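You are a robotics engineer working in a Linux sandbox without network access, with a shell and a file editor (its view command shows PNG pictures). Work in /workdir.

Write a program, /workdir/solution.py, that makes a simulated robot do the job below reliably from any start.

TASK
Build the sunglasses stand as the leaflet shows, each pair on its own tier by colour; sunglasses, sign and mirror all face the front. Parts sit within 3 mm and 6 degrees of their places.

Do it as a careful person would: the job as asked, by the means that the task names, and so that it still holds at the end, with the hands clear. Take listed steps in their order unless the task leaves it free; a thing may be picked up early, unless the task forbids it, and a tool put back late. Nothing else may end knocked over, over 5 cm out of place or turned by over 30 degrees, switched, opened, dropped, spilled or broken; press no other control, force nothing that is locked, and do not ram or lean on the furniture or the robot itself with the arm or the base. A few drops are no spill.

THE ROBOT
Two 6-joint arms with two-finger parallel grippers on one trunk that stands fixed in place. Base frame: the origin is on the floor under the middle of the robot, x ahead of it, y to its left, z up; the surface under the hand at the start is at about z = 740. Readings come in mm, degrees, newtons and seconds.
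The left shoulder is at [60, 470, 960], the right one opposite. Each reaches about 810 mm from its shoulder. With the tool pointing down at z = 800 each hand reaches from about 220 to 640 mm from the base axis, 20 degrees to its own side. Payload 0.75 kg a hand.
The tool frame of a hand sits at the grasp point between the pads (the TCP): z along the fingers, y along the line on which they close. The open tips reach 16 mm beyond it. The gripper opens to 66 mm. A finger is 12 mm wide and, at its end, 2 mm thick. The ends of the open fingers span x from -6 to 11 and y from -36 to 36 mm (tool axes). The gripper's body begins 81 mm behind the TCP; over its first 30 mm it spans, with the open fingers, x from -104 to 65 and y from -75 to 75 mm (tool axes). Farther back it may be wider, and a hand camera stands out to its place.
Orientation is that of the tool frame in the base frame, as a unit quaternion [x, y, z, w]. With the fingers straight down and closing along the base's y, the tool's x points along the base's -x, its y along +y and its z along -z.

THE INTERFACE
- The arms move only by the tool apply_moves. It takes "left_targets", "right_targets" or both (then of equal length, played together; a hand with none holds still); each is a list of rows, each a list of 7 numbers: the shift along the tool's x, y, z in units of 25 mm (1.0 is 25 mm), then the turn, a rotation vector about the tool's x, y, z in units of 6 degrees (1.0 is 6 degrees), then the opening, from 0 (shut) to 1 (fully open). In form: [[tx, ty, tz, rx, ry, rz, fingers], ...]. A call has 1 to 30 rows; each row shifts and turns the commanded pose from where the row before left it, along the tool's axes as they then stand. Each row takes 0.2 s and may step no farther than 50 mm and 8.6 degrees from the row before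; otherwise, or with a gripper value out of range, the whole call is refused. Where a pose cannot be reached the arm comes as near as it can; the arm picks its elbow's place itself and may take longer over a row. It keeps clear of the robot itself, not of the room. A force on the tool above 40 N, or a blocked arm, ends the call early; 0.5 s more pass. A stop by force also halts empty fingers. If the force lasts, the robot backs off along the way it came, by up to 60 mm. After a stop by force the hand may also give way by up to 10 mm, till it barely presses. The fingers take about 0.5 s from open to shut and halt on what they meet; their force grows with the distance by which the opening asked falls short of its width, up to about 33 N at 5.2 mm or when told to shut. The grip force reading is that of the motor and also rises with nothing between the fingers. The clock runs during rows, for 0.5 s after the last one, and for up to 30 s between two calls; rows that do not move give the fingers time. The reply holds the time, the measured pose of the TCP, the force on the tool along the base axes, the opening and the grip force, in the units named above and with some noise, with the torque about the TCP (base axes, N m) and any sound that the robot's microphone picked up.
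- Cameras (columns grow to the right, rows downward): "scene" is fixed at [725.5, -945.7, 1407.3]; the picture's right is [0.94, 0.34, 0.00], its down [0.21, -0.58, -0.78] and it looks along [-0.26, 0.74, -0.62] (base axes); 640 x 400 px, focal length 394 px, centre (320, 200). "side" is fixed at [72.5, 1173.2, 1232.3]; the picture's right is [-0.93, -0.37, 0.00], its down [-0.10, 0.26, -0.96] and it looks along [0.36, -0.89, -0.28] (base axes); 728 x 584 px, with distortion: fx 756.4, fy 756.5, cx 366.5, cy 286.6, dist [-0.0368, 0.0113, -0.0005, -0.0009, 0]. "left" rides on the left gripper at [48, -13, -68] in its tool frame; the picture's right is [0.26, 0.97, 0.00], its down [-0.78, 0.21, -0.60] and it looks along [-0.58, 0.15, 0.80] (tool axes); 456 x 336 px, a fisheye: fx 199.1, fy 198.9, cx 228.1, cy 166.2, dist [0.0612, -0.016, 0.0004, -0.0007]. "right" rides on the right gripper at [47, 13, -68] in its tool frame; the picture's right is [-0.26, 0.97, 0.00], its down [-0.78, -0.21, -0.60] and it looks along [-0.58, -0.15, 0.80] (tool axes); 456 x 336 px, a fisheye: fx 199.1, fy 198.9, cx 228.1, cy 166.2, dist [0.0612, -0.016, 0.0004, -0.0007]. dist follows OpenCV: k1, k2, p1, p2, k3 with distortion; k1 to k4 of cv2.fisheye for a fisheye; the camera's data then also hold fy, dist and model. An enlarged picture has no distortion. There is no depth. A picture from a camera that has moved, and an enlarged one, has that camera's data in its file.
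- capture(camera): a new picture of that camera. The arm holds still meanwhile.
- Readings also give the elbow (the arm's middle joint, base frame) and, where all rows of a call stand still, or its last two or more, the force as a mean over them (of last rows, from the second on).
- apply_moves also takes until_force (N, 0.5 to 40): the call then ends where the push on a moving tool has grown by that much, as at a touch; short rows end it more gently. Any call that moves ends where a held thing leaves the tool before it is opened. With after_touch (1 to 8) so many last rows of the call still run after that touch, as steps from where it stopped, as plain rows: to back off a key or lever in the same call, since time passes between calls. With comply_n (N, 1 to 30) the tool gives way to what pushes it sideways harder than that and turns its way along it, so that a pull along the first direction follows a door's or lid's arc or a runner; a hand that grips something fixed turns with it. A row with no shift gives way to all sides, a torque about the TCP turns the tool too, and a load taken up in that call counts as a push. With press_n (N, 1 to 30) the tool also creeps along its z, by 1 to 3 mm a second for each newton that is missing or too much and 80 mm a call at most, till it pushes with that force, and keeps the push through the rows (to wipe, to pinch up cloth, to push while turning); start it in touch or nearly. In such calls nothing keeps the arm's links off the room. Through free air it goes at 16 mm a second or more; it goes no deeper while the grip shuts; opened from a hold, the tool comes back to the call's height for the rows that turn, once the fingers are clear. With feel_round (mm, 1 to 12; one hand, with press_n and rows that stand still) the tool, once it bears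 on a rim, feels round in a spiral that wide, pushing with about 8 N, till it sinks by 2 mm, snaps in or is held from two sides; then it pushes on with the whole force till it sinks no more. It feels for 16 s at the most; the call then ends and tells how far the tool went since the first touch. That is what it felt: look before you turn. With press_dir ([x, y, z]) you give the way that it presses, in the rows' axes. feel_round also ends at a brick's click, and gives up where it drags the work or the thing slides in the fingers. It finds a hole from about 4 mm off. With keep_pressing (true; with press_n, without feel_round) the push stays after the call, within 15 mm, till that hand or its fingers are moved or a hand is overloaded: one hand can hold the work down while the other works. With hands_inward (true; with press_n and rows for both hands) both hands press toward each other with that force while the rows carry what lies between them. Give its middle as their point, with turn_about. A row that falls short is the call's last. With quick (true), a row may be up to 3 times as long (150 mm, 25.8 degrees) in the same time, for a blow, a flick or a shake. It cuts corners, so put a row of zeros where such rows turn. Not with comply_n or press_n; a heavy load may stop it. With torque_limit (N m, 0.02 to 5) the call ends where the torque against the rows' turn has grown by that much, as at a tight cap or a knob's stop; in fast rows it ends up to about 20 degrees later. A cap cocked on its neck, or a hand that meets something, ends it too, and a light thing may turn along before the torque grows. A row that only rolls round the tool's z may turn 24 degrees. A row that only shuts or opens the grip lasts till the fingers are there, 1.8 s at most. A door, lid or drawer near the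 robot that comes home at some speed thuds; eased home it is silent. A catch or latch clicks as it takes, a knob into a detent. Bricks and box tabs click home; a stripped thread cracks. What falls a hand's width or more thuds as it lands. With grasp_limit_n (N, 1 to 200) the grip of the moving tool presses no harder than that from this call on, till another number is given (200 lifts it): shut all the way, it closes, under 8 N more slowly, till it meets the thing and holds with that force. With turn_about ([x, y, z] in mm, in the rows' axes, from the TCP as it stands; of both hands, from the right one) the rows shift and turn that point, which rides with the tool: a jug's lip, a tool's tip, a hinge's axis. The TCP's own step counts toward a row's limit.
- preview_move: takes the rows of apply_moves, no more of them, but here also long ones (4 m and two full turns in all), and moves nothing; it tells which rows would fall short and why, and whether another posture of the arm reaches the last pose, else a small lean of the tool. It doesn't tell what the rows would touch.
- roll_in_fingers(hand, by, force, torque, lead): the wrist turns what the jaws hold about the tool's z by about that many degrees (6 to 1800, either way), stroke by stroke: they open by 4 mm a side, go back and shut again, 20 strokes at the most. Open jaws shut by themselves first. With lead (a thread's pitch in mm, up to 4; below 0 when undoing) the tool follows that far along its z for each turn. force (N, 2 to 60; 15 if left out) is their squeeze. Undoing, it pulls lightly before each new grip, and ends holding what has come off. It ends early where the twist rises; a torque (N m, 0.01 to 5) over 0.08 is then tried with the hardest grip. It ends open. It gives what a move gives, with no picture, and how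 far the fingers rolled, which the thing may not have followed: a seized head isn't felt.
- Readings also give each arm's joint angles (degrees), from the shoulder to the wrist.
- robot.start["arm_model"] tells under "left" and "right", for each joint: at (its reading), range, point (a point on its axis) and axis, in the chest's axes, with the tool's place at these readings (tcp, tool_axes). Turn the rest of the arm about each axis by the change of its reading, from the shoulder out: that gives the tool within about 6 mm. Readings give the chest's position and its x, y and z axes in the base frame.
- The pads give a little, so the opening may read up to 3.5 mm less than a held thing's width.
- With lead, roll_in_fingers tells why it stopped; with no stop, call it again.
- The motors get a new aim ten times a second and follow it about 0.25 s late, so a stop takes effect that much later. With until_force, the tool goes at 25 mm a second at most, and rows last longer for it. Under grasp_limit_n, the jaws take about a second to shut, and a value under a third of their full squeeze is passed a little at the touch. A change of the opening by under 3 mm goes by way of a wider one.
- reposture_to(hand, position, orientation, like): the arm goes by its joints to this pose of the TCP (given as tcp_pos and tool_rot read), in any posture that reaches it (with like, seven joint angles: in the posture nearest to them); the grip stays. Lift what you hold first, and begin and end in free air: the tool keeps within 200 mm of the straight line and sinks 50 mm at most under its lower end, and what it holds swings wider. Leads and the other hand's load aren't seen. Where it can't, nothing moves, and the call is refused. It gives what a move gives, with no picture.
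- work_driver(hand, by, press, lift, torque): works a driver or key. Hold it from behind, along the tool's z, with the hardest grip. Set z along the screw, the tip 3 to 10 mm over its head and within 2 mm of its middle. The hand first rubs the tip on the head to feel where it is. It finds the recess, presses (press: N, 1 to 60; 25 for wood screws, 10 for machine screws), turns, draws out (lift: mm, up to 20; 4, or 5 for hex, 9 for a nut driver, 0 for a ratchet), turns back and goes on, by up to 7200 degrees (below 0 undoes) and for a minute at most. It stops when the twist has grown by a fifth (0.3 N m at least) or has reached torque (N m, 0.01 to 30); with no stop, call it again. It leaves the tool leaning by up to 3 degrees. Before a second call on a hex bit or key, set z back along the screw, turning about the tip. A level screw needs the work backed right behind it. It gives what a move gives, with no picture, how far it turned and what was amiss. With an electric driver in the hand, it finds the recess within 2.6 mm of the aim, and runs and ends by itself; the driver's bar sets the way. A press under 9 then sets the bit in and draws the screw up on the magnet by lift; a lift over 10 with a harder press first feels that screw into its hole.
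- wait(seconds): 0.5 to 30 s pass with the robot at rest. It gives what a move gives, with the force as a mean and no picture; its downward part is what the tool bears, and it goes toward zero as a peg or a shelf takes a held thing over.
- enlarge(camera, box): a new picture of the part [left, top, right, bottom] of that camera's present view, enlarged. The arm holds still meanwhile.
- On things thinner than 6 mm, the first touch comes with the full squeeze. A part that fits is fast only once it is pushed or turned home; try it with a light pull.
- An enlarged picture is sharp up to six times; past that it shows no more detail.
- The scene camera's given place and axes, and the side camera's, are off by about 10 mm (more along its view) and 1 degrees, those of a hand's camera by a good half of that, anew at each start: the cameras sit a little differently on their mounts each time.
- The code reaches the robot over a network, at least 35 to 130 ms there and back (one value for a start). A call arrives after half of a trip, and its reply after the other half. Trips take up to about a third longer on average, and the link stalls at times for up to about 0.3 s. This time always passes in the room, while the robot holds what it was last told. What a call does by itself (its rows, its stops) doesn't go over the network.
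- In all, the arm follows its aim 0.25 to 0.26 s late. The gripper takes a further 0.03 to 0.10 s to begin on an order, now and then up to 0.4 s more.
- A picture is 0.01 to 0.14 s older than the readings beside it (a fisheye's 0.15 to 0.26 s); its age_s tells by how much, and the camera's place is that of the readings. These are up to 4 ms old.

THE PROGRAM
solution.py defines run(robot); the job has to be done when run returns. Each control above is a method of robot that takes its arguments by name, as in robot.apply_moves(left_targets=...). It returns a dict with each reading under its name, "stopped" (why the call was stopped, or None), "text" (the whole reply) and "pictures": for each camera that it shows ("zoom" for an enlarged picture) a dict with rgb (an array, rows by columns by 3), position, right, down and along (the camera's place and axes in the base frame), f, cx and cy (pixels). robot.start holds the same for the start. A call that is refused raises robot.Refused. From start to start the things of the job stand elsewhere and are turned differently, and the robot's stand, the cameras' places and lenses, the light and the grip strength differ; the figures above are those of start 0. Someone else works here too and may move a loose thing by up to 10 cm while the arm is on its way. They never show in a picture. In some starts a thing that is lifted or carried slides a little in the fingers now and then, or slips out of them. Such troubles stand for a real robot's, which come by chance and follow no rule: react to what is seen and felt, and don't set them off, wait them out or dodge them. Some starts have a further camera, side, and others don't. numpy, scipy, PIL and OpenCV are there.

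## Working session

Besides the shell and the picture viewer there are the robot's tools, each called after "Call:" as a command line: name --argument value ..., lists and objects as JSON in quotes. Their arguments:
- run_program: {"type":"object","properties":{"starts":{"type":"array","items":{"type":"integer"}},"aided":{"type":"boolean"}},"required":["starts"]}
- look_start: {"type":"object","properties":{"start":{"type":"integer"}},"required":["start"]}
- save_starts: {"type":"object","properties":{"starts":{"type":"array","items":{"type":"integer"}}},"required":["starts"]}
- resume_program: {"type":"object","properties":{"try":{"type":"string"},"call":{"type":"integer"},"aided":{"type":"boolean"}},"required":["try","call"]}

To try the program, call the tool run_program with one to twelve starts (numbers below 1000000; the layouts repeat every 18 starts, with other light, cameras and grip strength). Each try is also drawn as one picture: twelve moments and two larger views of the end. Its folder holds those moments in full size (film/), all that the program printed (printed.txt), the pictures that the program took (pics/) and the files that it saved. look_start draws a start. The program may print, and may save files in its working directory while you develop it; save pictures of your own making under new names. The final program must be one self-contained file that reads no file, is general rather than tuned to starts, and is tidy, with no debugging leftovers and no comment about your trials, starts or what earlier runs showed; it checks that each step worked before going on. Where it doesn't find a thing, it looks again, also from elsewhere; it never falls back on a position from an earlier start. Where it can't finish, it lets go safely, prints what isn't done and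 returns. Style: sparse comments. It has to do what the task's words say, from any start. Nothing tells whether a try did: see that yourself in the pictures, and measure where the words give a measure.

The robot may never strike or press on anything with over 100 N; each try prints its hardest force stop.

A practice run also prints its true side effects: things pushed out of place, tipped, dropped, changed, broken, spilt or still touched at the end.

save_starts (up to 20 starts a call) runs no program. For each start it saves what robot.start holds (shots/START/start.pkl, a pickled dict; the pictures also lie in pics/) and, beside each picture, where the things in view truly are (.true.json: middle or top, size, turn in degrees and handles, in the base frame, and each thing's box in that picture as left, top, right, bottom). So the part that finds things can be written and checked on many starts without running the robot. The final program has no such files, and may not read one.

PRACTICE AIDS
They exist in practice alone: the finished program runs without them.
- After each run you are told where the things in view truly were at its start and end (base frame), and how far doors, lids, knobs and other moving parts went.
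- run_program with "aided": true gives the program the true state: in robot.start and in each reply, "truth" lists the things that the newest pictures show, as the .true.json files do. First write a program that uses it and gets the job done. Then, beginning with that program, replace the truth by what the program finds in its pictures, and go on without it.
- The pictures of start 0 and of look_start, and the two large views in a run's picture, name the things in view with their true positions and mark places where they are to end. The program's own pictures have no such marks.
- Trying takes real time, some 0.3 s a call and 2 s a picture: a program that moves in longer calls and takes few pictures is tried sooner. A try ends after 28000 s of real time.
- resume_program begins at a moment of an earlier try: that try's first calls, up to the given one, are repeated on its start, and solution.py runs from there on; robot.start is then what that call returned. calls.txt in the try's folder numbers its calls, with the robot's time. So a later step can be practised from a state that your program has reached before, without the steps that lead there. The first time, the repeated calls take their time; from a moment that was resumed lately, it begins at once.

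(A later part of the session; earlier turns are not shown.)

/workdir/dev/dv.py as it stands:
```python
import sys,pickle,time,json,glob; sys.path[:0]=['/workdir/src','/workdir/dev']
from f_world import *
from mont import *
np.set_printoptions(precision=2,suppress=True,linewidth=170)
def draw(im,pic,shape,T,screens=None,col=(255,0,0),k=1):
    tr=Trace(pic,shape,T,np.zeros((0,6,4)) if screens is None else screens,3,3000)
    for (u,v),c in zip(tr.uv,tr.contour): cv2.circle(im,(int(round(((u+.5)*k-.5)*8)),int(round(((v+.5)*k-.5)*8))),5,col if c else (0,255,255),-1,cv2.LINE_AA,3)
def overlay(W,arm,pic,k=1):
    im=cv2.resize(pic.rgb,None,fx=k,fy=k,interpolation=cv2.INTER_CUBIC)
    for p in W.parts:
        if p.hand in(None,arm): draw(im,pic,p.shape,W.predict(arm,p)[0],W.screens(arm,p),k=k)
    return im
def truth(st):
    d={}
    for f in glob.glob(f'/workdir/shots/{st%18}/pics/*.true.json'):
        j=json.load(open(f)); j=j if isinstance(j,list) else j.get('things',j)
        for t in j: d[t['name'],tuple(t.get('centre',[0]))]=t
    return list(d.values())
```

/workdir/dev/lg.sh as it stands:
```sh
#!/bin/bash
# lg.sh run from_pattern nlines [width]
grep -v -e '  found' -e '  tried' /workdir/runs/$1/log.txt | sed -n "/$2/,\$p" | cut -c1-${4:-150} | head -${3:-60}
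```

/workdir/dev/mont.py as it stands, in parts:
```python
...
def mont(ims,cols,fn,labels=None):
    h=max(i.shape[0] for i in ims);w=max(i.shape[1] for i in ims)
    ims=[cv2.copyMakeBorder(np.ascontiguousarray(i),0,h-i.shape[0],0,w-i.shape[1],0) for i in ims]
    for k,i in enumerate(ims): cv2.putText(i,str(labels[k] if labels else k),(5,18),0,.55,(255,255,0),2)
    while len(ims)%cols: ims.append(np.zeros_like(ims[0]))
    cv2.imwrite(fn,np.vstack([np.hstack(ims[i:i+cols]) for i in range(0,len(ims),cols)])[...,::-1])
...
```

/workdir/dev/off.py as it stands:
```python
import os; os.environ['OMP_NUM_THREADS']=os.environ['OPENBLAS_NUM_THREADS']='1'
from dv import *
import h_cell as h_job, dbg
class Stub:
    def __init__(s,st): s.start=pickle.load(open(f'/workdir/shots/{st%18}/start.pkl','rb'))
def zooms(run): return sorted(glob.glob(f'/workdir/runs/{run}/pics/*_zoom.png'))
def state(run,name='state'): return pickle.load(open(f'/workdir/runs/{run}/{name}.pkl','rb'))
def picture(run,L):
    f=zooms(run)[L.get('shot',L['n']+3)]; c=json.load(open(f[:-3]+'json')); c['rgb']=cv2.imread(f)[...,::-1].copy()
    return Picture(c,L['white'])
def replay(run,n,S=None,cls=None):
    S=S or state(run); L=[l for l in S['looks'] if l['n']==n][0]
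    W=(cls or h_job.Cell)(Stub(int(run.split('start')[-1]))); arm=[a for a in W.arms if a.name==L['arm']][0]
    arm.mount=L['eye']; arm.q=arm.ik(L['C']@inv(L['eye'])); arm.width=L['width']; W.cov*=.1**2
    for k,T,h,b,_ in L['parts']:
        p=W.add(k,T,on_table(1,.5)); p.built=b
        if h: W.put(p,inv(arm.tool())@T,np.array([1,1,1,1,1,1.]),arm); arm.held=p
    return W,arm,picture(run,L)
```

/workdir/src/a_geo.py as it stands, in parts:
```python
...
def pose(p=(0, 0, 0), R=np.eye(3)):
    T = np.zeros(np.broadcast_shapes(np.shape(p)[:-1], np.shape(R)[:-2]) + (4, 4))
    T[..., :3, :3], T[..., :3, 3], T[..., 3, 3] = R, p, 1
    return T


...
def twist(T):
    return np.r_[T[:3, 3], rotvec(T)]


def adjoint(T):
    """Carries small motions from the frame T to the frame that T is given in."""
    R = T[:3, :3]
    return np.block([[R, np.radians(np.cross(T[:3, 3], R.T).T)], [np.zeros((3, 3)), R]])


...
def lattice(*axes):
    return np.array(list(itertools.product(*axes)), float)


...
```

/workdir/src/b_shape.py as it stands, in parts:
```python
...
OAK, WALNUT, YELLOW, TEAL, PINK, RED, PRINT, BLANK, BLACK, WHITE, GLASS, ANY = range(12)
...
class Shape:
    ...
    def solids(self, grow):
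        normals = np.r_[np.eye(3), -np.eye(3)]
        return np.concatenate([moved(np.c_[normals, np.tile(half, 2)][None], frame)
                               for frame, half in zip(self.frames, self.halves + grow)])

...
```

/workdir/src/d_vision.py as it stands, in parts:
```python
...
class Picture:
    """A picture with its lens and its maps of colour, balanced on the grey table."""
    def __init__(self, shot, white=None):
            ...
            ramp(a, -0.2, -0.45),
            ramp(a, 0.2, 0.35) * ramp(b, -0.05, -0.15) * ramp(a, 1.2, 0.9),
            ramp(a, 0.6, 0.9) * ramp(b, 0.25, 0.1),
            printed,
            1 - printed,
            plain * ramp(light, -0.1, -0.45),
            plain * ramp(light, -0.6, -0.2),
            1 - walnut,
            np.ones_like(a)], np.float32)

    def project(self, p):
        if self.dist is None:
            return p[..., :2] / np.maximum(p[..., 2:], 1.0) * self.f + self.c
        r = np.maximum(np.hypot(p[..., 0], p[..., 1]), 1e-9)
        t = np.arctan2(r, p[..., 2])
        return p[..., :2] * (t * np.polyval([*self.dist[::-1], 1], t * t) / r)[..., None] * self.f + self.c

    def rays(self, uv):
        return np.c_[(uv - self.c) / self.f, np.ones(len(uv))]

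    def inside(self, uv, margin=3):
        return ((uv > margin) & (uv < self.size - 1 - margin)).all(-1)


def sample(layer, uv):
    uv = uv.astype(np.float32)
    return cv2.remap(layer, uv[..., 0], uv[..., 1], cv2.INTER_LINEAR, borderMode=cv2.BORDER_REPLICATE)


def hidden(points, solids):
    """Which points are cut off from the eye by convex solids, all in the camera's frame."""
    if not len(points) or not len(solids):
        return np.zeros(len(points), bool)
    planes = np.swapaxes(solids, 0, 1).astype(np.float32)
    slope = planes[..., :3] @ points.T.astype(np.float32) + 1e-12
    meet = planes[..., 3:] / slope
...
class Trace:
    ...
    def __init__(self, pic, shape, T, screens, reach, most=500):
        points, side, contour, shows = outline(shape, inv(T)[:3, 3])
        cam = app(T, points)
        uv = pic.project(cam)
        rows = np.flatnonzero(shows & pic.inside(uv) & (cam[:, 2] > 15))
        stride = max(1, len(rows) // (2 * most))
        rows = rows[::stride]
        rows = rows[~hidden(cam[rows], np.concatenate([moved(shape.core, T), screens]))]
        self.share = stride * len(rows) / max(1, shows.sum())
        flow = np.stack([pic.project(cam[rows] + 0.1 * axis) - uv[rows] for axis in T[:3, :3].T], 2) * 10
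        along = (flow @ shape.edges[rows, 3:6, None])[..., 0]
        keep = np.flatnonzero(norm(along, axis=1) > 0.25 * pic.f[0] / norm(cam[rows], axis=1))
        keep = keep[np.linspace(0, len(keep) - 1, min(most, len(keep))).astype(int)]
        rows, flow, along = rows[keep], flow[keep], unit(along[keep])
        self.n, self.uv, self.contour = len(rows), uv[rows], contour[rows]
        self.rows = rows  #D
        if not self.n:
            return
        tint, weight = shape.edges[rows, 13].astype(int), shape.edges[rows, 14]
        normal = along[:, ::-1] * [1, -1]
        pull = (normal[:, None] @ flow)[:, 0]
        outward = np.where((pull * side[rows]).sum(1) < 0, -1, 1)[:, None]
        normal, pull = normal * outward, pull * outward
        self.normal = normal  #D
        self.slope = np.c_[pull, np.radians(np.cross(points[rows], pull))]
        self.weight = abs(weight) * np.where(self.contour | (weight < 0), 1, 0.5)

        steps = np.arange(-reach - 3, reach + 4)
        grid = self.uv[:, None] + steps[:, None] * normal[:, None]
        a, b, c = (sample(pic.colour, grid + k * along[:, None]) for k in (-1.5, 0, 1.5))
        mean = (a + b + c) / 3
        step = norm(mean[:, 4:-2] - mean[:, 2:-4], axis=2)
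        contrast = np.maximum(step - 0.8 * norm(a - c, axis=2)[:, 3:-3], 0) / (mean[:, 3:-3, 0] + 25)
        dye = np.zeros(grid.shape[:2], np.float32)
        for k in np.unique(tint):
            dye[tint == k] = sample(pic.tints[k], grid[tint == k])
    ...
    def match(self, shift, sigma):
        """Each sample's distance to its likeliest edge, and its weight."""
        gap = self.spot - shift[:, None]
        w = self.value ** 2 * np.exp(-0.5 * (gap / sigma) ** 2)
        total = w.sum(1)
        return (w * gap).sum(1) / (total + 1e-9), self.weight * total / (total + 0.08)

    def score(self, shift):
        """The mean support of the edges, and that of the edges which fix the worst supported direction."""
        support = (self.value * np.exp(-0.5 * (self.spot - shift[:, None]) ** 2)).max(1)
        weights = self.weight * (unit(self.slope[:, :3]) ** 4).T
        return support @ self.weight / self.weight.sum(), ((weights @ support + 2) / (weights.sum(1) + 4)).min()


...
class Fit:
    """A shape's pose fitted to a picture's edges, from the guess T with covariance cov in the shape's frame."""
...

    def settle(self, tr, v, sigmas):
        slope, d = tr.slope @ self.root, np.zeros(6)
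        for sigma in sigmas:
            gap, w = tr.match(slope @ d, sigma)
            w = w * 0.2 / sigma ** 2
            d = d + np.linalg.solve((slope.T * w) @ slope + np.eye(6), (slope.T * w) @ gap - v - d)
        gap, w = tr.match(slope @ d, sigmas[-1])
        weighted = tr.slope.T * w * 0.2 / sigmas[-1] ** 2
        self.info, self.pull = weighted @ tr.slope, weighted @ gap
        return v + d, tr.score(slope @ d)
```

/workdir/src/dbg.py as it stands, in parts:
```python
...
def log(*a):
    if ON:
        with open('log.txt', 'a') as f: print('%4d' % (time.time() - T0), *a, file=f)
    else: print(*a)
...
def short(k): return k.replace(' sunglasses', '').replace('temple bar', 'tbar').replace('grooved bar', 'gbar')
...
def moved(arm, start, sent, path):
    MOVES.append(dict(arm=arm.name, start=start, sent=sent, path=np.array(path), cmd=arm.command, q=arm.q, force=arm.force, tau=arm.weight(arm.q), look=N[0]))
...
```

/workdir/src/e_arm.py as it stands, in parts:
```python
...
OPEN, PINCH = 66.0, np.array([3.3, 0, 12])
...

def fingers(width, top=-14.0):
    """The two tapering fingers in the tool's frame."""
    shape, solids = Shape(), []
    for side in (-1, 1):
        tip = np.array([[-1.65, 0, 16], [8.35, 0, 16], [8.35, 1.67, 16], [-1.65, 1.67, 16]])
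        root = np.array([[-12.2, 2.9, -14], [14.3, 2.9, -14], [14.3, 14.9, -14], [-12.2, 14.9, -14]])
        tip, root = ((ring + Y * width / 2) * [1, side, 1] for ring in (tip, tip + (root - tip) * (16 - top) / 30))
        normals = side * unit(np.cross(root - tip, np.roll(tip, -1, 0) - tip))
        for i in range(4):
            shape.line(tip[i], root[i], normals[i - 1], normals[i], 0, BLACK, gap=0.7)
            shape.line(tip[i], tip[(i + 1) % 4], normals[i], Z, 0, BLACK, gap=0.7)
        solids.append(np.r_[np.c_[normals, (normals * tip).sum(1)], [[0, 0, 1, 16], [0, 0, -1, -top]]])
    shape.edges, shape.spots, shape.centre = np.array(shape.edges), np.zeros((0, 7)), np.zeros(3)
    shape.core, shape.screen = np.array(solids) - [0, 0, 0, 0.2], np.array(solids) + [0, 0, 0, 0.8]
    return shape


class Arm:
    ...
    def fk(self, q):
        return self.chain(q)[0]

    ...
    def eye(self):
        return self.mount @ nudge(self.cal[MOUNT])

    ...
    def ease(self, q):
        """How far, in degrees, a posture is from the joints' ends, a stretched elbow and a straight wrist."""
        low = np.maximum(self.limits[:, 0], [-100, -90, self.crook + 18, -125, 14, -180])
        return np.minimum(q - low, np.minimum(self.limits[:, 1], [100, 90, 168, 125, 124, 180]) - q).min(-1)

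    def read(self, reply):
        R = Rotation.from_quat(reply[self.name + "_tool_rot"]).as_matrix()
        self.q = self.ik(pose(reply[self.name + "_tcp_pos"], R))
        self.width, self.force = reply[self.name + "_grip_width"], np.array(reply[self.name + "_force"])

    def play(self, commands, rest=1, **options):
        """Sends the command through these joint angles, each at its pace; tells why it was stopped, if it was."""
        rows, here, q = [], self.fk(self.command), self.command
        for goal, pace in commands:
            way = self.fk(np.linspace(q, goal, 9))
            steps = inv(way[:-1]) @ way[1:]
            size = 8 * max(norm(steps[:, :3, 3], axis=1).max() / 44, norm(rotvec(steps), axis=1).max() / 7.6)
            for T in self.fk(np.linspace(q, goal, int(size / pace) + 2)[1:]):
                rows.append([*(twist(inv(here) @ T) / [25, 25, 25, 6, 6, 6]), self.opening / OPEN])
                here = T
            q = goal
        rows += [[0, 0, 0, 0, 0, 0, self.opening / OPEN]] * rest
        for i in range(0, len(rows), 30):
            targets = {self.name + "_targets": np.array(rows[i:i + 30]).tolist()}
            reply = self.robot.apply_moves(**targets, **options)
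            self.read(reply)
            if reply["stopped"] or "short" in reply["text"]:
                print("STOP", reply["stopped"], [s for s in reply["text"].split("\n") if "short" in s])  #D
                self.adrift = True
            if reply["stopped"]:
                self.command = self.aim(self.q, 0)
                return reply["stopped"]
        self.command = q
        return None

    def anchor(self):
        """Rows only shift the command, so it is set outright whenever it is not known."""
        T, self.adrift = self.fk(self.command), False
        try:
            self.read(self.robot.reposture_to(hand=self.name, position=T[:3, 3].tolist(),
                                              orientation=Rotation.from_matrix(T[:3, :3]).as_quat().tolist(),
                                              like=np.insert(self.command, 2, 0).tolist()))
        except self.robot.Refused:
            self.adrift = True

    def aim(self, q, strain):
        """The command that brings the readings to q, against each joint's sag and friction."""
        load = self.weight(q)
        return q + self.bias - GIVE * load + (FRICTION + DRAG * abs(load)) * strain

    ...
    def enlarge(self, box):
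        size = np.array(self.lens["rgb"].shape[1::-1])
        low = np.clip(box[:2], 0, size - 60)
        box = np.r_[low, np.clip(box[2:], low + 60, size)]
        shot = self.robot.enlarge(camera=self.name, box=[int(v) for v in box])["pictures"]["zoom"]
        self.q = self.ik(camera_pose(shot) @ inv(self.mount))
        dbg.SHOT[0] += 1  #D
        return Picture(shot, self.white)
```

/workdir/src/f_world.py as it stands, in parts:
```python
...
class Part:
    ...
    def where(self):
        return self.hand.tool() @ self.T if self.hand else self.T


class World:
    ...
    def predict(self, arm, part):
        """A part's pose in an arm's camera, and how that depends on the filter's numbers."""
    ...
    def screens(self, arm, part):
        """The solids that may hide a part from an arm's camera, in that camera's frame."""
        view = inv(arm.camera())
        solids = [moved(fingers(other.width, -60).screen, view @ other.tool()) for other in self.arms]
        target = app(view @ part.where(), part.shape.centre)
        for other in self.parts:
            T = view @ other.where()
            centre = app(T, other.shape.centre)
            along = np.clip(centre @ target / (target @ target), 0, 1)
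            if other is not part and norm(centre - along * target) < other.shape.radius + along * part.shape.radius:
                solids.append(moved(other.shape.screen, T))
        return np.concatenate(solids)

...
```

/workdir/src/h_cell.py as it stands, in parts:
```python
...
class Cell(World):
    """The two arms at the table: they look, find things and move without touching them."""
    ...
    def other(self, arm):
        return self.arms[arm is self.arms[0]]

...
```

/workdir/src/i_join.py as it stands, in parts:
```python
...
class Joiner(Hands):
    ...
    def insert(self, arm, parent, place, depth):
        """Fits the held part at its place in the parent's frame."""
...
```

View /workdir/v/m.jpg

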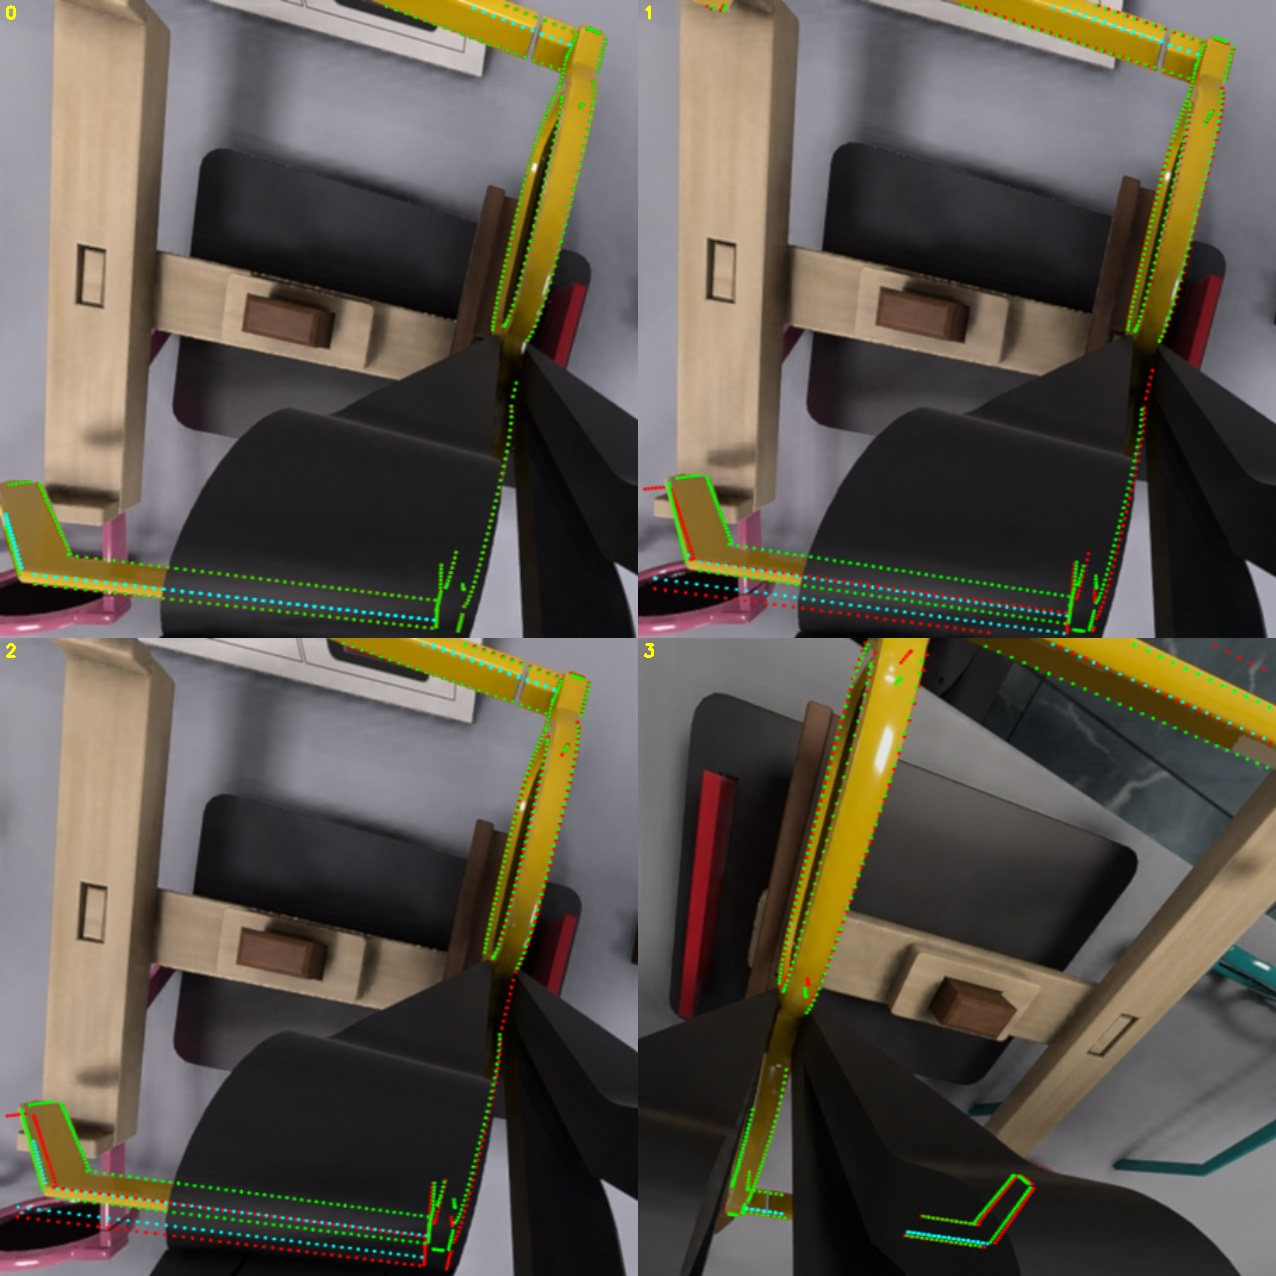

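```bash
cd /workdir/dev && cat > t21.py <<'EOF'
from off import *
# for each look with a held part: tracked pose versus the best of a wide multi-start fit
for run in sys.argv[1:]:
    S=state(run); last=None; n=0
    for L in S['looks']:
        h=[p for p in L['parts'] if p[2]]
        if not h: last=None; continue
        n=n+1 if last==h[0][0] else 0; last=h[0][0]
        if n not in (0,2): continue
        W,arm,pic=replay(run,L['n'],S); p=arm.held; T=W.predict(arm,p)[0]; sc=W.screens(arm,p)
        root=adjoint(inv(p.T)@pose(PINCH))*[3,.5,3,1,4,1]
        a=Fit(pic,p.shape,T,np.eye(6)*.3**2,sc); f=Fit(pic,p.shape,T,root@root.T,sc)
        if f.n and a.n:
            d=twist(inv(T)@f.T)
            if norm(d[:3])>.7: print(run[-2:],L['n'],n,arm.name[0],dbg.short(p.kind),d.round(1),'%.2f -> %.2f'%(a.score,f.score),a.n,f.n)
EOF
python t21.py 021_start72 021_start76 021_start81; cd ..; for s in 72 76 81; do grep -E 'GRASP|held \[' runs/021_start$s/log.txt | awk '/GRASP/{k=$3" "$4" "$5} /held/{$1="";$2="";print k,$0}' | grep -E 'left|beam' | cut -c1-70; done
```

```text
72 32 0 l sign [ 0.2 -0.1  0.7  0.2  0.2  0. ] 0.51 -> 0.53 84 83
72 59 2 l yellow [ 0.4 -0.1  1.   0.1 -1.  -0.1] 0.49 -> 0.49 339 339
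72 78 2 r tbar [-1.1  0.7  1.8  0.5  1.  -0.4] 0.60 -> 0.61 219 223
72 81 0 r tbar [ 0.5 -0.3 -0.9 -0.7 -0.4  0.2] 0.61 -> 0.61 219 220
72 136 0 l pink [ 0.3 -0.1  0.7  0.  -1.2 -0.1] 0.45 -> 0.45 228 228
76 47 2 l yellow [ 2.3  0.2 -0.6  0.1  1.   0.2] 0.51 -> 0.53 233 256
81 102 0 l yellow [ 1.2 -0.4 -3.1 -0.6 -4.3  0.3] 0.46 -> 0.46 249 252
81 104 2 l yellow [-0.6  0.2  1.2 -0.1  0.8 -0.1] 0.47 -> 0.49 238 233
teal sunglasses left   [-0.2 -0.1 -0.1 -0.1 0.9 0.1]
sign left 23   [ 0.9 0. -3.1 -0.2 0.5 -0.1]
beam right 53   [-0.5 -0.1 0.6 -0.1 0.1 0.1]
yellow sunglasses left   [ 0.4 0. -1.6 -0.2 -0.6 0.3]
beam right 52   [ 0.1 -0. -0. -0.3 -0.3 0.3]
teal sunglasses left   [ 0.7 -0. -1.5 -0.2 -0.4 0.2]
beam right 82   [-0.5 -0.1 0.4 -0.1 0.6 0.1]
pink sunglasses left   [ 0.7 -0.1 -1.2 -0.2 -0.9 0.2]
pink sunglasses left   [ 0.8 -0. -1.6 -0.1 -0.4 0.2]
sign left 62   [ 1. -0. 0.9 -0.1 0.1 0.1]
beam right 53   [ 0.7 -0. 0.2 -0.4 -0.3 -0. ]
yellow sunglasses left   [-0.7 -0. -1.8 0. -0.7 0.2]
beam right 19   [ 0.3 0. -0.3 -0.2 0.1 -0.1]
teal sunglasses left   [ 0.6 0.2 1.6 1. -3. 0.5]
beam right 54   [ 0.7 0. -0.3 -0.2 0.3 0. ]
temple bar left   [-0.2 0.1 0.1 -0. -0.2 -0. ]
sign left 64   [-0.3 0. -0.4 -0. -0.2 -0. ]
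beam left 81   [-0. 0.2 -0.4 -0.3 0.5 0.3]
beam left 98   [ 1.2 0.1 0.1 0.1 0.2 -0.1]
temple bar left   [-3.2 -0. -0.5 -0.6 -0.4 -0.1]
grooved bar left   [ 0.1 -0. -0.5 -0.3 0.3 -0. ]
yellow sunglasses left   [ 0.2 0. -1. -0.7 -0.7 -0.2]
```

```bash
cd /workdir && dev/lg.sh 021_start76 '684 GRASP' 16 130; grep -n -m6 -E 'STOP|set the' runs/021_start76/printed.txt | cut -c1-200; cd dev; python - <<'EOF'
from off import *
S=state('021_start76'); W=h_job.Cell(Stub(76)); a=W.arms[1]; print(a.limits.T)
n=0
for m in S['moves']:
    if m['arm']=='left' and abs(m['q']-m['path'][-1]).max()>3 and n<3:
        n+=1; print(m['look'],'start',m['start'],'\n path',m['path'],'\n q',m['q'])
S=state('021_start81'); n=0
for m in S['moves']:
    if abs(m['q']-m['path'][-1]).max()>3 and n<3:
        n+=1; print(m['look'],'start',m['start'],'\n path',m['path'],'\n q',m['q'])
EOF
```

```text
 684 GRASP temple bar left 43 [489.6   6.4 740. ] tilt 27.0 skew 0 at [0.  0.  7.5]
 691 L104 l tbar[0.75 0.60 0.98 n320 s0.5]
 694 L105 l tbar[0.76 0.63 0.99 n293 s2.3]
 695   at grip [ 0.8  0.7 -0.1]
 696   width 22.8 24
 699 L106 l tbar[0.66 0.58 0.95 n232 s0.6] plinth[0.41 0.41 0.91 n88 s0.6]
 699   held [-0.2  0.1  0.1 -0.  -0.2 -0. ]
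 704 L107 l tbar[0.68 0.52 0.97 n231 s0.5] beam[0.51 0.47 0.99 n417 s1.7] post[0.39 0.36 0.41 n141 s0.7] teal[0.56 0.54 0.79 n500 
 705   carry   [ 35.9  29.  117.1  -0.6   0.1   1.4] [ 2.4 -2.2 -0.6]
 706   carry   [ 35.3  29.7 129.   -0.6   0.1   1.5] [ 0.   0.3 -2.3]
 707 L108 l tbar[0.67 0.51 0.97 n231 s0.2] beam[0.45 0.39 0.99 n416 s4.7] post[0.36 0.34 0.34 n144 s2.7] teal[0.55 0.54 0.75 n500 
 707 CHECKPOINT 444 enter
 709   carry   [ 36.2  29.2 135.3  -1.   -0.    1.5] [ 7.7 -5.2  3.8]
 710   carry   [ 36.5  29.1 141.7  -1.5  -0.4   1.6] [-3.2  3.1 -4.8]
 711   carry   [ 37.8  28.5 143.5  -2.   -0.6   2. ] [-6.2  4.9 -3.8]
 714   carry   [ 42.6  26.5 138.8  -2.   -0.7   2.5] [ 9.5 -7.4  5.2]
1:there is no room to set the temple bar down
2:there is no room to set the temple bar down
3:STOP None ['left hand out of reach, approached as far as the arm can: row 15 (row 15: joint 5 at its end (1 is at the shoulder); short by 4.0 mm and 1.0 degrees)']
4:STOP None ['left hand out of reach, approached as far as the arm can: row 1 (row 1: joint 5 at its end (1 is at the shoulder); short by 9.0 mm and 0.0 degrees)']
5:STOP None ['left hand out of reach, approached as far as the arm can: row 1 (row 1: joint 5 at its end (1 is at the shoulder); short by 14.0 mm and 0.0 degrees)']
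6:STOP None ['left hand out of reach, approached as far as the arm can: row 1 (row 1: joint 5 at its end (1 is at the shoulder); short by 16.0 mm and 1.0 degrees)']
[[-175. -104.    2. -175. -105. -175.]
 [ 175.   70.  178.  175.  126.  175.]]
106 start [ -41.24   54.18   57.48  -22.33   52.09 -123.92] 
 path [[ -41.28   46.63   50.29  -18.82   65.77 -130.45]
 [ -40.51   31.16   39.25  -22.92  126.83  -59.63]
 [ -40.47   27.13   67.32  -18.68  104.49  -49.65]] 
 q [-40.29  30.78  40.33 -22.76 125.59 -60.59]
107 start [-40.29  30.83  40.2  -22.74 125.64 -60.58] 
 path [[-40.8   29.66  44.29 -22.03 122.82 -59.51]
 [-41.32  28.78  47.84 -21.47 120.23 -58.62]
 [-41.83  28.12  50.98 -21.02 117.8  -57.87]
 [-42.34  27.64  53.81 -20.66 115.5  -57.22]
 [-42.86  27.3   56.38 -20.36 113.29 -56.64]
 [-43.37  27.1   58.74 -20.12 111.17 -56.12]
 [-43.88  27.    60.9  -19.92 109.12 -55.65]
 [-44.39  27.01  62.89 -19.76 107.13 -55.21]
 [-44.91  27.11  64.73 -19.64 105.19 -54.81]
 [-45.42  27.3   66.42 -19.54 103.31 -54.44]
 [-45.93  27.58  67.99 -19.47 101.46 -54.08]] 
 q [-40.32  30.48  40.39 -22.72 125.52 -59.91]
107 start [-40.32  30.48  40.39 -22.72 125.52 -59.91] 
 path [[-40.79  29.34  44.45 -22.01 122.74 -58.87]
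 [-41.26  28.49  47.98 -21.45 120.17 -58.02]
 [-41.73  27.86  51.1  -21.   117.77 -57.3 ]
 [-42.2   27.4   53.92 -20.64 115.49 -56.68]
 [-42.66  27.08  56.48 -20.33 113.31 -56.13]
 [-43.13  26.89  58.83 -20.09 111.2  -55.64]
 [-43.6   26.82  60.98 -19.88 109.17 -55.2 ]
 [-44.07  26.85  62.96 -19.72 107.2  -54.79]
 [-44.53  26.97  64.8  -19.59 105.29 -54.42]
 [-45.    27.18  66.49 -19.49 103.42 -54.07]
 [-45.46  27.47  68.05 -19.42 101.6  -53.75]
 [-45.93  27.83  69.49 -19.37  99.82 -53.45]] 
 q [-40.32  30.33  40.26 -22.82 125.76 -60.16]
31 start [ -57.32   49.26   62.02  -13.14   52.8  -143.9 ] 
 path [[ -57.36   42.79   52.61  -11.52   68.38 -147.41]
 [ -37.59   37.52   71.85   10.83   54.92  137.21]] 
 q [ -55.84   42.47   53.76   -9.83   67.22 -127.43]
31 start [ -55.65   41.51   54.05  -10.32   66.74 -127.27] 
 path [[ 15.68 -18.62 113.14   0.    85.48   0.68]] 
 q [  2.65  -5.34 100.38  -4.63  81.51 -24.27]
32 start [ 15.74 -18.44 113.46   0.44  85.61   1.11] 
 path [[ -58.26   56.81   44.79  -11.68   61.9  -147.43]] 
 q [ -49.3    47.37   54.32   -8.58   64.44 -129.82]
```

```bash
cd /workdir && sed -n '88,118p' runs/021_start81/calls.txt | cut -c1-170; dev/lg.sh 021_start81 '145 GRASP' 34 140
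```

```text
88 149.0 s apply_moves
89 150.2 s apply_moves
90 150.2 s enlarge
91 151.4 s apply_moves
92 152.5 s apply_moves
93 154.2 s apply_moves
94 156.0 s apply_moves
95 156.1 s enlarge
96 158.5 s apply_moves
97 159.5 s apply_moves
98 164.0 s reposture_to
99 167.8 s apply_moves
100 171.8 s apply_moves
101 171.8 s enlarge
102 177.2 s apply_moves
103 181.8 s reposture_to
104 187.2 s apply_moves
105 187.2 s enlarge
106 191.0 s apply_moves
107 194.4 s apply_moves
108 194.4 s enlarge
109 197.2 s apply_moves
110 199.2 s apply_moves
111 201.0 s apply_moves
112 202.3 s apply_moves
113 203.7 s apply_moves
114 205.0 s apply_moves
115 207.0 s apply_moves
116 208.3 s apply_moves
117 208.3 s enlarge
118 210.2 s apply_moves
 145 GRASP beam left 81 [352.9 -55.1 740. ] tilt 18.0 skew 0 at [ 0.   0.  19.5]
 151 L29 l beam[0.55 0.47 0.98 n363 s0.7] beam[0.51 0.41 0.93 n463 s2.1] post[0.78 0.57 0.98 n70 s1.2]
 154 L30 l beam[0.53 0.42 0.99 n343 s0.7] beam[0.57 0.43 0.91 n354 s0.7]
 155   at grip [ 1.3  1.8 -0.9]
 156   at grip [-0.   0.5 -0.6]
 158   width 46.9 48
 160 L31 l beam[0.50 0.42 0.95 n382 s0.7] beam[0.50 0.42 0.96 n500 s0.9] post[0.75 0.60 0.99 n153 s0.7] gbar[0.73 0.66 0.95 n127 s0.4]
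 161   held [-0.   0.2 -0.4 -0.3  0.5  0.3]
 162   REPLY stopped in row 8 (left hand): the held thing left the tool; the commanded pose is now the measured one | left joints allow a tu
 162 TROUBLE the left arm was stopped on its way
 163   forget beam [371.4 -46.7 889.5]
 172 L32 r beam[0.47 0.44 0.94 n426 s3.3] post[0.64 0.57 0.98 n309 s3.8] beam[0.56 0.52 0.95 n500 s4.2] gbar[0.64 0.53 0.84 n491 s1.3] gbar[
 173 CHECKPOINT 101 beam
 173 GRASP beam left 98 [363.7 -89.6 739.9] tilt 18.0 skew 0 at [ 0.   0.  19.5]
 182 L33 l beam[0.50 0.41 0.93 n500 s1.4] beam[0.50 0.43 0.99 n451 s4.6]
 188 L34 l beam[0.48 0.40 0.96 n404 s2.7] beam[0.52 0.43 0.99 n455 s3.4]
 190   at grip [-33.2  31.5  11. ]
 192   at grip [-24.2  24.4   4.1]
 193   at grip [-17.6  17.7  -1.6]
 195   at grip [-16.   16.2  -3.7]
 197   width 0.0 48
 198 TROUBLE the fingers missed the beam
 199 CHECKPOINT 115 beam
 199 GRASP beam left 98 [363.8 -89.5 739.7] tilt 18.0 skew 0 at [ 0.   0.  19.5]
 202   wider beam
 202   wider beam
 202 L35 l beam[0.49 0.45 0.91 n386 s0.7] beam[0.46 0.45 0.98 n375 s0.9]
 204 L36 l beam[0.50 0.42 0.96 n233 s1.4] beam[0.49 0.39 0.99 n364 s1.3] beam[0.61 0.38 0.91 n239 s2.6]
 206   at grip [-3.5  3.6 -0.3]
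 207   at grip [-1.8  4.3 -0.3]
 208   at grip [-0.8  1.8 -0.1]
 209   width 46.9 48
 211 L37 l beam[0.51 0.43 0.94 n357 s0.4] beam[0.55 0.44 0.98 n476 s3.3] beam[0.55 0.47 0.92 n500 s2.0] post[0.76 0.61 0.98 n70 s2.2]
 212   held [ 1.2  0.1  0.1  0.1  0.2 -0.1]
```

```bash
cd /workdir
cd dev && cat > t22.py <<'EOF'
from off import *
W=h_job.Cell(Stub(81)); a=W.arms[1]
print(a.ik(pose([585.5,207.3,858.8],Rotation.from_quat([0.988,-0.004,0.153,0.015]).as_matrix())))
# darkest-pixel statistics: where do the fingers truly cover the picture?
ims=[]
for run,n in (('021_start81',105),('021_start72',None),('021_start76',47)):
    S=state(run)
    if n is None: n=[l['n'] for l in S['looks'] if any('beam' in p[0] and p[2] for p in l['parts'])][0]
    W,arm,pic=replay(run,n,S); im=cv2.convertScaleAbs(pic.rgb,alpha=1.6)
    uv=lattice(range(456),range(456)); pts=pic.rays(uv)*300
    for top,col in ((-60,(255,0,0)),(-38,(0,255,0)),(-28,(0,128,255))):
        m=hidden(pts,moved(fingers(arm.width,top).screen,inv(arm.eye()))).reshape(456,456).T.astype(np.uint8)
        cv2.drawContours(im,cv2.findContours(m,cv2.RETR_LIST,cv2.CHAIN_APPROX_NONE)[0],-1,col,1)
    ims.append(im)
mont(ims,3,'/workdir/v/m.jpg')
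EOF
python t22.py
```

```text
[-28.88  42.24  65.8    8.26  55.88 147.92]
```

View /workdir/v/m.jpg

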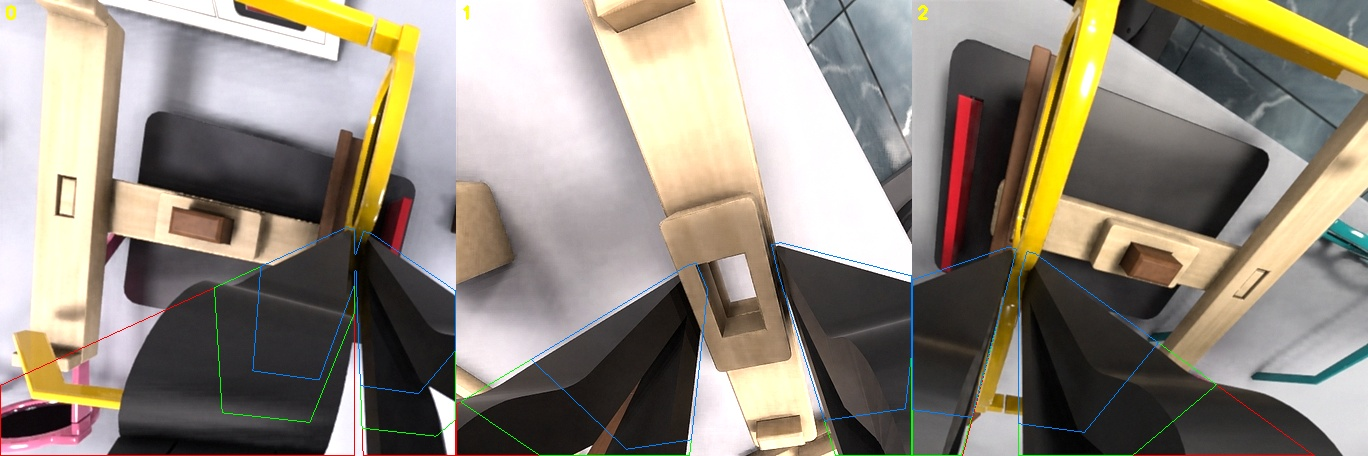

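```bash
cd /workdir && cp -r src bak_ctx6 && python - <<'EOF'
import re
def sub(f,a,b,n=1):
    s=open('src/'+f).read(); assert s.count(a)>=1,(f,a); open('src/'+f,'w').write(s.replace(a,b) if n==0 else s.replace(a,b,n))
# vision
sub('d_vision.py','''            np.ones_like(a)], np.float32)
''','''            np.ones_like(a)], np.float32)
        self.blind = np.zeros(a.shape, bool)
''')
sub('d_vision.py','''        return ((uv > margin) & (uv < self.size - 1 - margin)).all(-1)
''','''        return ((uv > margin) & (uv < self.size - 1 - margin)).all(-1)

    def shows(self, points, solids):
        uv = self.project(points)
        u, v = np.clip(np.rint(uv), 0, self.size - 1).astype(int).T
        return self.inside(uv) & (points[:, 2] > 15) & ~self.blind[v, u] & ~hidden(points, solids)

    def mask_dark(self, solids):
        """Marks as blind what is dark within the outline of these solids."""
        columns, rows = (np.linspace(0, n, 57) for n in self.size)
        zone = hidden(300 * self.rays(lattice(columns, rows)), solids).reshape(57, 57).T
        zone = cv2.resize(np.uint8(zone), tuple(self.size)) & (self.tints[BLACK] > 0.5)
        self.blind = cv2.dilate(cv2.morphologyEx(zone, cv2.MORPH_OPEN, np.ones((9, 9))), np.ones((7, 7))) > 0
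''')
sub('d_vision.py','''        rows = rows[~hidden(cam[rows], np.concatenate([moved(shape.core, T), screens]))]
''','''        rows = rows[pic.shows(cam[rows], np.concatenate([moved(shape.core, T), screens]))]
''')
sub('d_vision.py','''        self.weight = abs(weight) * np.where(self.contour | (weight < 0), 1, 0.5)
''','''        self.weight = abs(weight) * np.where(self.contour | (weight < 0), 1, 0.5)
        self.swell = (self.contour & (weight > 0.5)) * np.hypot(0.08 * norm(pull, axis=1), 0.25)
''')
sub('d_vision.py','''    uv = pic.project(cam)
    shows = pic.inside(uv) & (cam[:, 2] > 15) & ~hidden(cam, np.concatenate([moved(shape.core, T), screens]))
    u, v = np.rint(uv[shows]).astype(int).T
''','''    shows = pic.shows(cam, np.concatenate([moved(shape.core, T), screens]))
    u, v = np.rint(pic.project(cam[shows])).astype(int).T
''')
s=open('src/d_vision.py').read(); i=s.index('    def settle(')
open('src/d_vision.py','w').write(s[:i]+'''    def settle(self, tr, v, sigmas):
        """Least squares on the matched edges; a seventh unknown takes up that outlines look a little fat or thin."""
        slope, v, d = np.c_[tr.slope @ self.root, tr.swell], np.r_[v, 0], np.zeros(7)
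        for sigma in sigmas:
            gap, w = tr.match(slope @ d, sigma)
            weighted = slope.T * w * 0.2 / sigma ** 2
            d = d + np.linalg.solve(weighted @ slope + np.eye(7), weighted @ gap - v - d)
        gap, w = tr.match(slope @ d, sigmas[-1])
        w = w * 0.2 / sigmas[-1] ** 2
        shared = (tr.slope.T * w) @ tr.swell
        share = shared / (w @ tr.swell ** 2 + 1)
        self.info = (tr.slope.T * w) @ tr.slope - np.outer(share, shared)
        self.pull = (tr.slope.T * w) @ gap - share * ((w * tr.swell) @ gap - d[6])
        return (v + d)[:6], tr.score(slope @ d)
''')
# arm
sub('e_arm.py','''        low = np.maximum(self.limits[:, 0], [-100, -90, self.crook + 18, -125, 14, -180])
        return np.minimum(q - low, np.minimum(self.limits[:, 1], [100, 90, 168, 125, 124, 180]) - q).min(-1)
''','''        end = np.minimum(q - self.limits[:, 0], self.limits[:, 1] - q).min(-1)
        awkward = np.minimum(q - [-100, -90, self.crook + 18, -125, 14, -180], [100, 90, 168, 125, 180, 180] - q).min(-1)
        return np.minimum(awkward, np.minimum(end - 1, 4 * (end - 3)))
''')
sub('e_arm.py','''            if reply["stopped"] or "short" in reply["text"]:
                print("STOP", reply["stopped"], [s for s in reply["text"].split("\\n") if "short" in s])  #D
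                self.adrift = True
            if reply["stopped"]:
                self.command = self.aim(self.q, 0)
                return reply["stopped"]
''','''            if reply["stopped"] or "short by" in reply["text"]:
                dbg.log("STOP", reply["stopped"], [s for s in reply["text"].split("\\n") if "short" in s])  #D
                self.command, self.adrift = self.aim(self.q, 0), True
                return reply["stopped"] or "a row fell short"
''')
sub('e_arm.py','''        T, self.adrift = self.fk(self.command), False
''','''        T, self.adrift = self.fk(self.command), False
        readings = self.command * [-self.side, 1, 1, -self.side, 1, -self.side]
''')
sub('e_arm.py','like=np.insert(self.command, 2, 0)','like=np.insert(readings, 2, 0)')
sub('e_arm.py','''        return Picture(shot, self.white)''','''        pic = Picture(shot, self.white)
        pic.mask_dark(moved(fingers(self.width, -60, 3).screen, inv(self.eye())))
        return pic''')
sub('e_arm.py','def fingers(width, top=-14.0):','def fingers(width, top=-14.0, grow=0.8):')
sub('e_arm.py','np.array(solids) + [0, 0, 0, 0.8]','np.array(solids) + [0, 0, 0, grow]')
sub('f_world.py','solids = [moved(fingers(other.width, -60).screen,','solids = [moved(fingers(other.width, -38 if other is arm else -60).screen,')
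sub('../dev/off.py',"    return W,arm,picture(run,L)","    pic=picture(run,L); pic.mask_dark(moved(fingers(arm.width,-60,3).screen,inv(arm.eye())))\n    return W,arm,pic")
EOF
cd dev && cat > t21.py <<'EOF'
from off import *
# for each look with a held part: tracked pose versus tight and wide fits
for run in sys.argv[2:]:
    S=state(run); last=None; n=0
    for L in S['looks']:
        h=[p for p in L['parts'] if p[2]]
        if not h: last=None; continue
        n=n+1 if last==h[0][0] else 0; last=h[0][0]
        if n not in (0,2) or sys.argv[1] not in last: continue
        W,arm,pic=replay(run,L['n'],S); p=arm.held; T=W.predict(arm,p)[0]; sc=W.screens(arm,p)
        A=adjoint(inv(p.T)@pose(PINCH)); root=A*[3,.5,3,1,4,1]; r0=A*[1,.3,1,.5,1.5,.5]
        a=Fit(pic,p.shape,T,r0@r0.T,sc); f=Fit(pic,p.shape,T,root@root.T,sc)
        if f.n and a.n:
            sd=np.sqrt(np.diag(np.linalg.inv(f.info+np.linalg.inv(root@root.T))))
            print(run[-2:],L['n'],n,arm.name[0],dbg.short(p.kind),twist(inv(T)@a.T)[[0,2,4]].round(1),twist(inv(T)@f.T)[[0,2,4]].round(1),'%.2f -> %.2f'%(a.score,f.score),a.n,f.n,sd[[0,2,4]].round(1))
EOF
python t21.py sungl 021_start72 021_start76 021_start81
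```

```text
72 22 0 l teal [-0.2  0.4  0. ] [-0.2  0.7 -0.1] 0.51 -> 0.51 284 284 [0.1 0.5 0.5]
72 57 0 l yellow [-0.1 -0.3  0.2] [-0.1 -0.3  0.2] 0.39 -> 0.39 374 374 [0.2 0.3 0.3]
72 59 2 l yellow [-0.5 -1.3  1.4] [-0.6 -1.5  1.4] 0.49 -> 0.49 363 360 [0.2 0.3 0.2]
72 99 0 l teal [-0.1 -0.2  0.1] [-0.1 -0.3  0.1] 0.48 -> 0.48 376 376 [0.2 0.2 0.3]
72 101 2 l teal [-0.3 -0.9  0.7] [-0.3 -0.8  0.7] 0.53 -> 0.52 381 381 [0.2 0.2 0.3]
72 136 0 l pink [-0.  -0.1 -0.4] [-0.1 -0.4 -0.2] 0.46 -> 0.46 228 230 [0.4 0.8 1.1]
72 141 0 l pink [-0.1 -0.1 -0. ] [-0.1 -0.1 -0.1] 0.50 -> 0.50 370 369 [0.2 0.3 0.4]
72 143 2 l pink [-0.4 -0.5  0.2] [-0.5 -0.7  0.2] 0.47 -> 0.48 368 368 [0.2 0.3 0.4]
76 45 0 l yellow [0.  0.1 0. ] [0.1 0.2 0.1] 0.57 -> 0.57 207 208 [0.2 0.4 0.6]
76 47 2 l yellow [0.1 0.1 0.2] [ 2.2 -0.6  1.2] 0.51 -> 0.52 231 258 [0.1 0.4 0.5]
76 50 0 l yellow [0. 0. 0.] [0. 0. 0.] 0.56 -> 0.56 219 219 [0.2 0.4 0.5]
76 79 0 l teal [-0.1  1.  -0.9] [-0.3  1.4 -1.6] 0.58 -> 0.59 241 247 [0.3 0.5 0.6]
76 81 2 l teal [ 0.   0.5 -0.3] [-1.3  1.  -2.1] 0.47 -> 0.49 203 205 [0.4 0.7 0.8]
76 84 0 l teal [-0.3  0.1  0.1] [-0.1 -0.3  0.9] 0.50 -> 0.53 241 242 [0.2 0.4 0.6]
81 97 0 l yellow [-0.3  0.3 -0.2] [-0.4  0.4 -0.3] 0.48 -> 0.48 308 308 [0.2 0.2 0.3]
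81 99 2 l yellow [ 0.1 -0.   0.1] [0.1 0.  0.1] 0.51 -> 0.51 295 295 [0.2 0.3 0.3]
81 102 0 l yellow [-0.1  0.4  0.6] [ 1.4 -3.  -3.7] 0.42 -> 0.50 299 299 [0.2 0.3 0.2]
81 104 2 l yellow [0.3 0.1 1. ] [ 1.9 -3.7 -3.4] 0.43 -> 0.50 284 297 [0.3 0.3 0.4]
```

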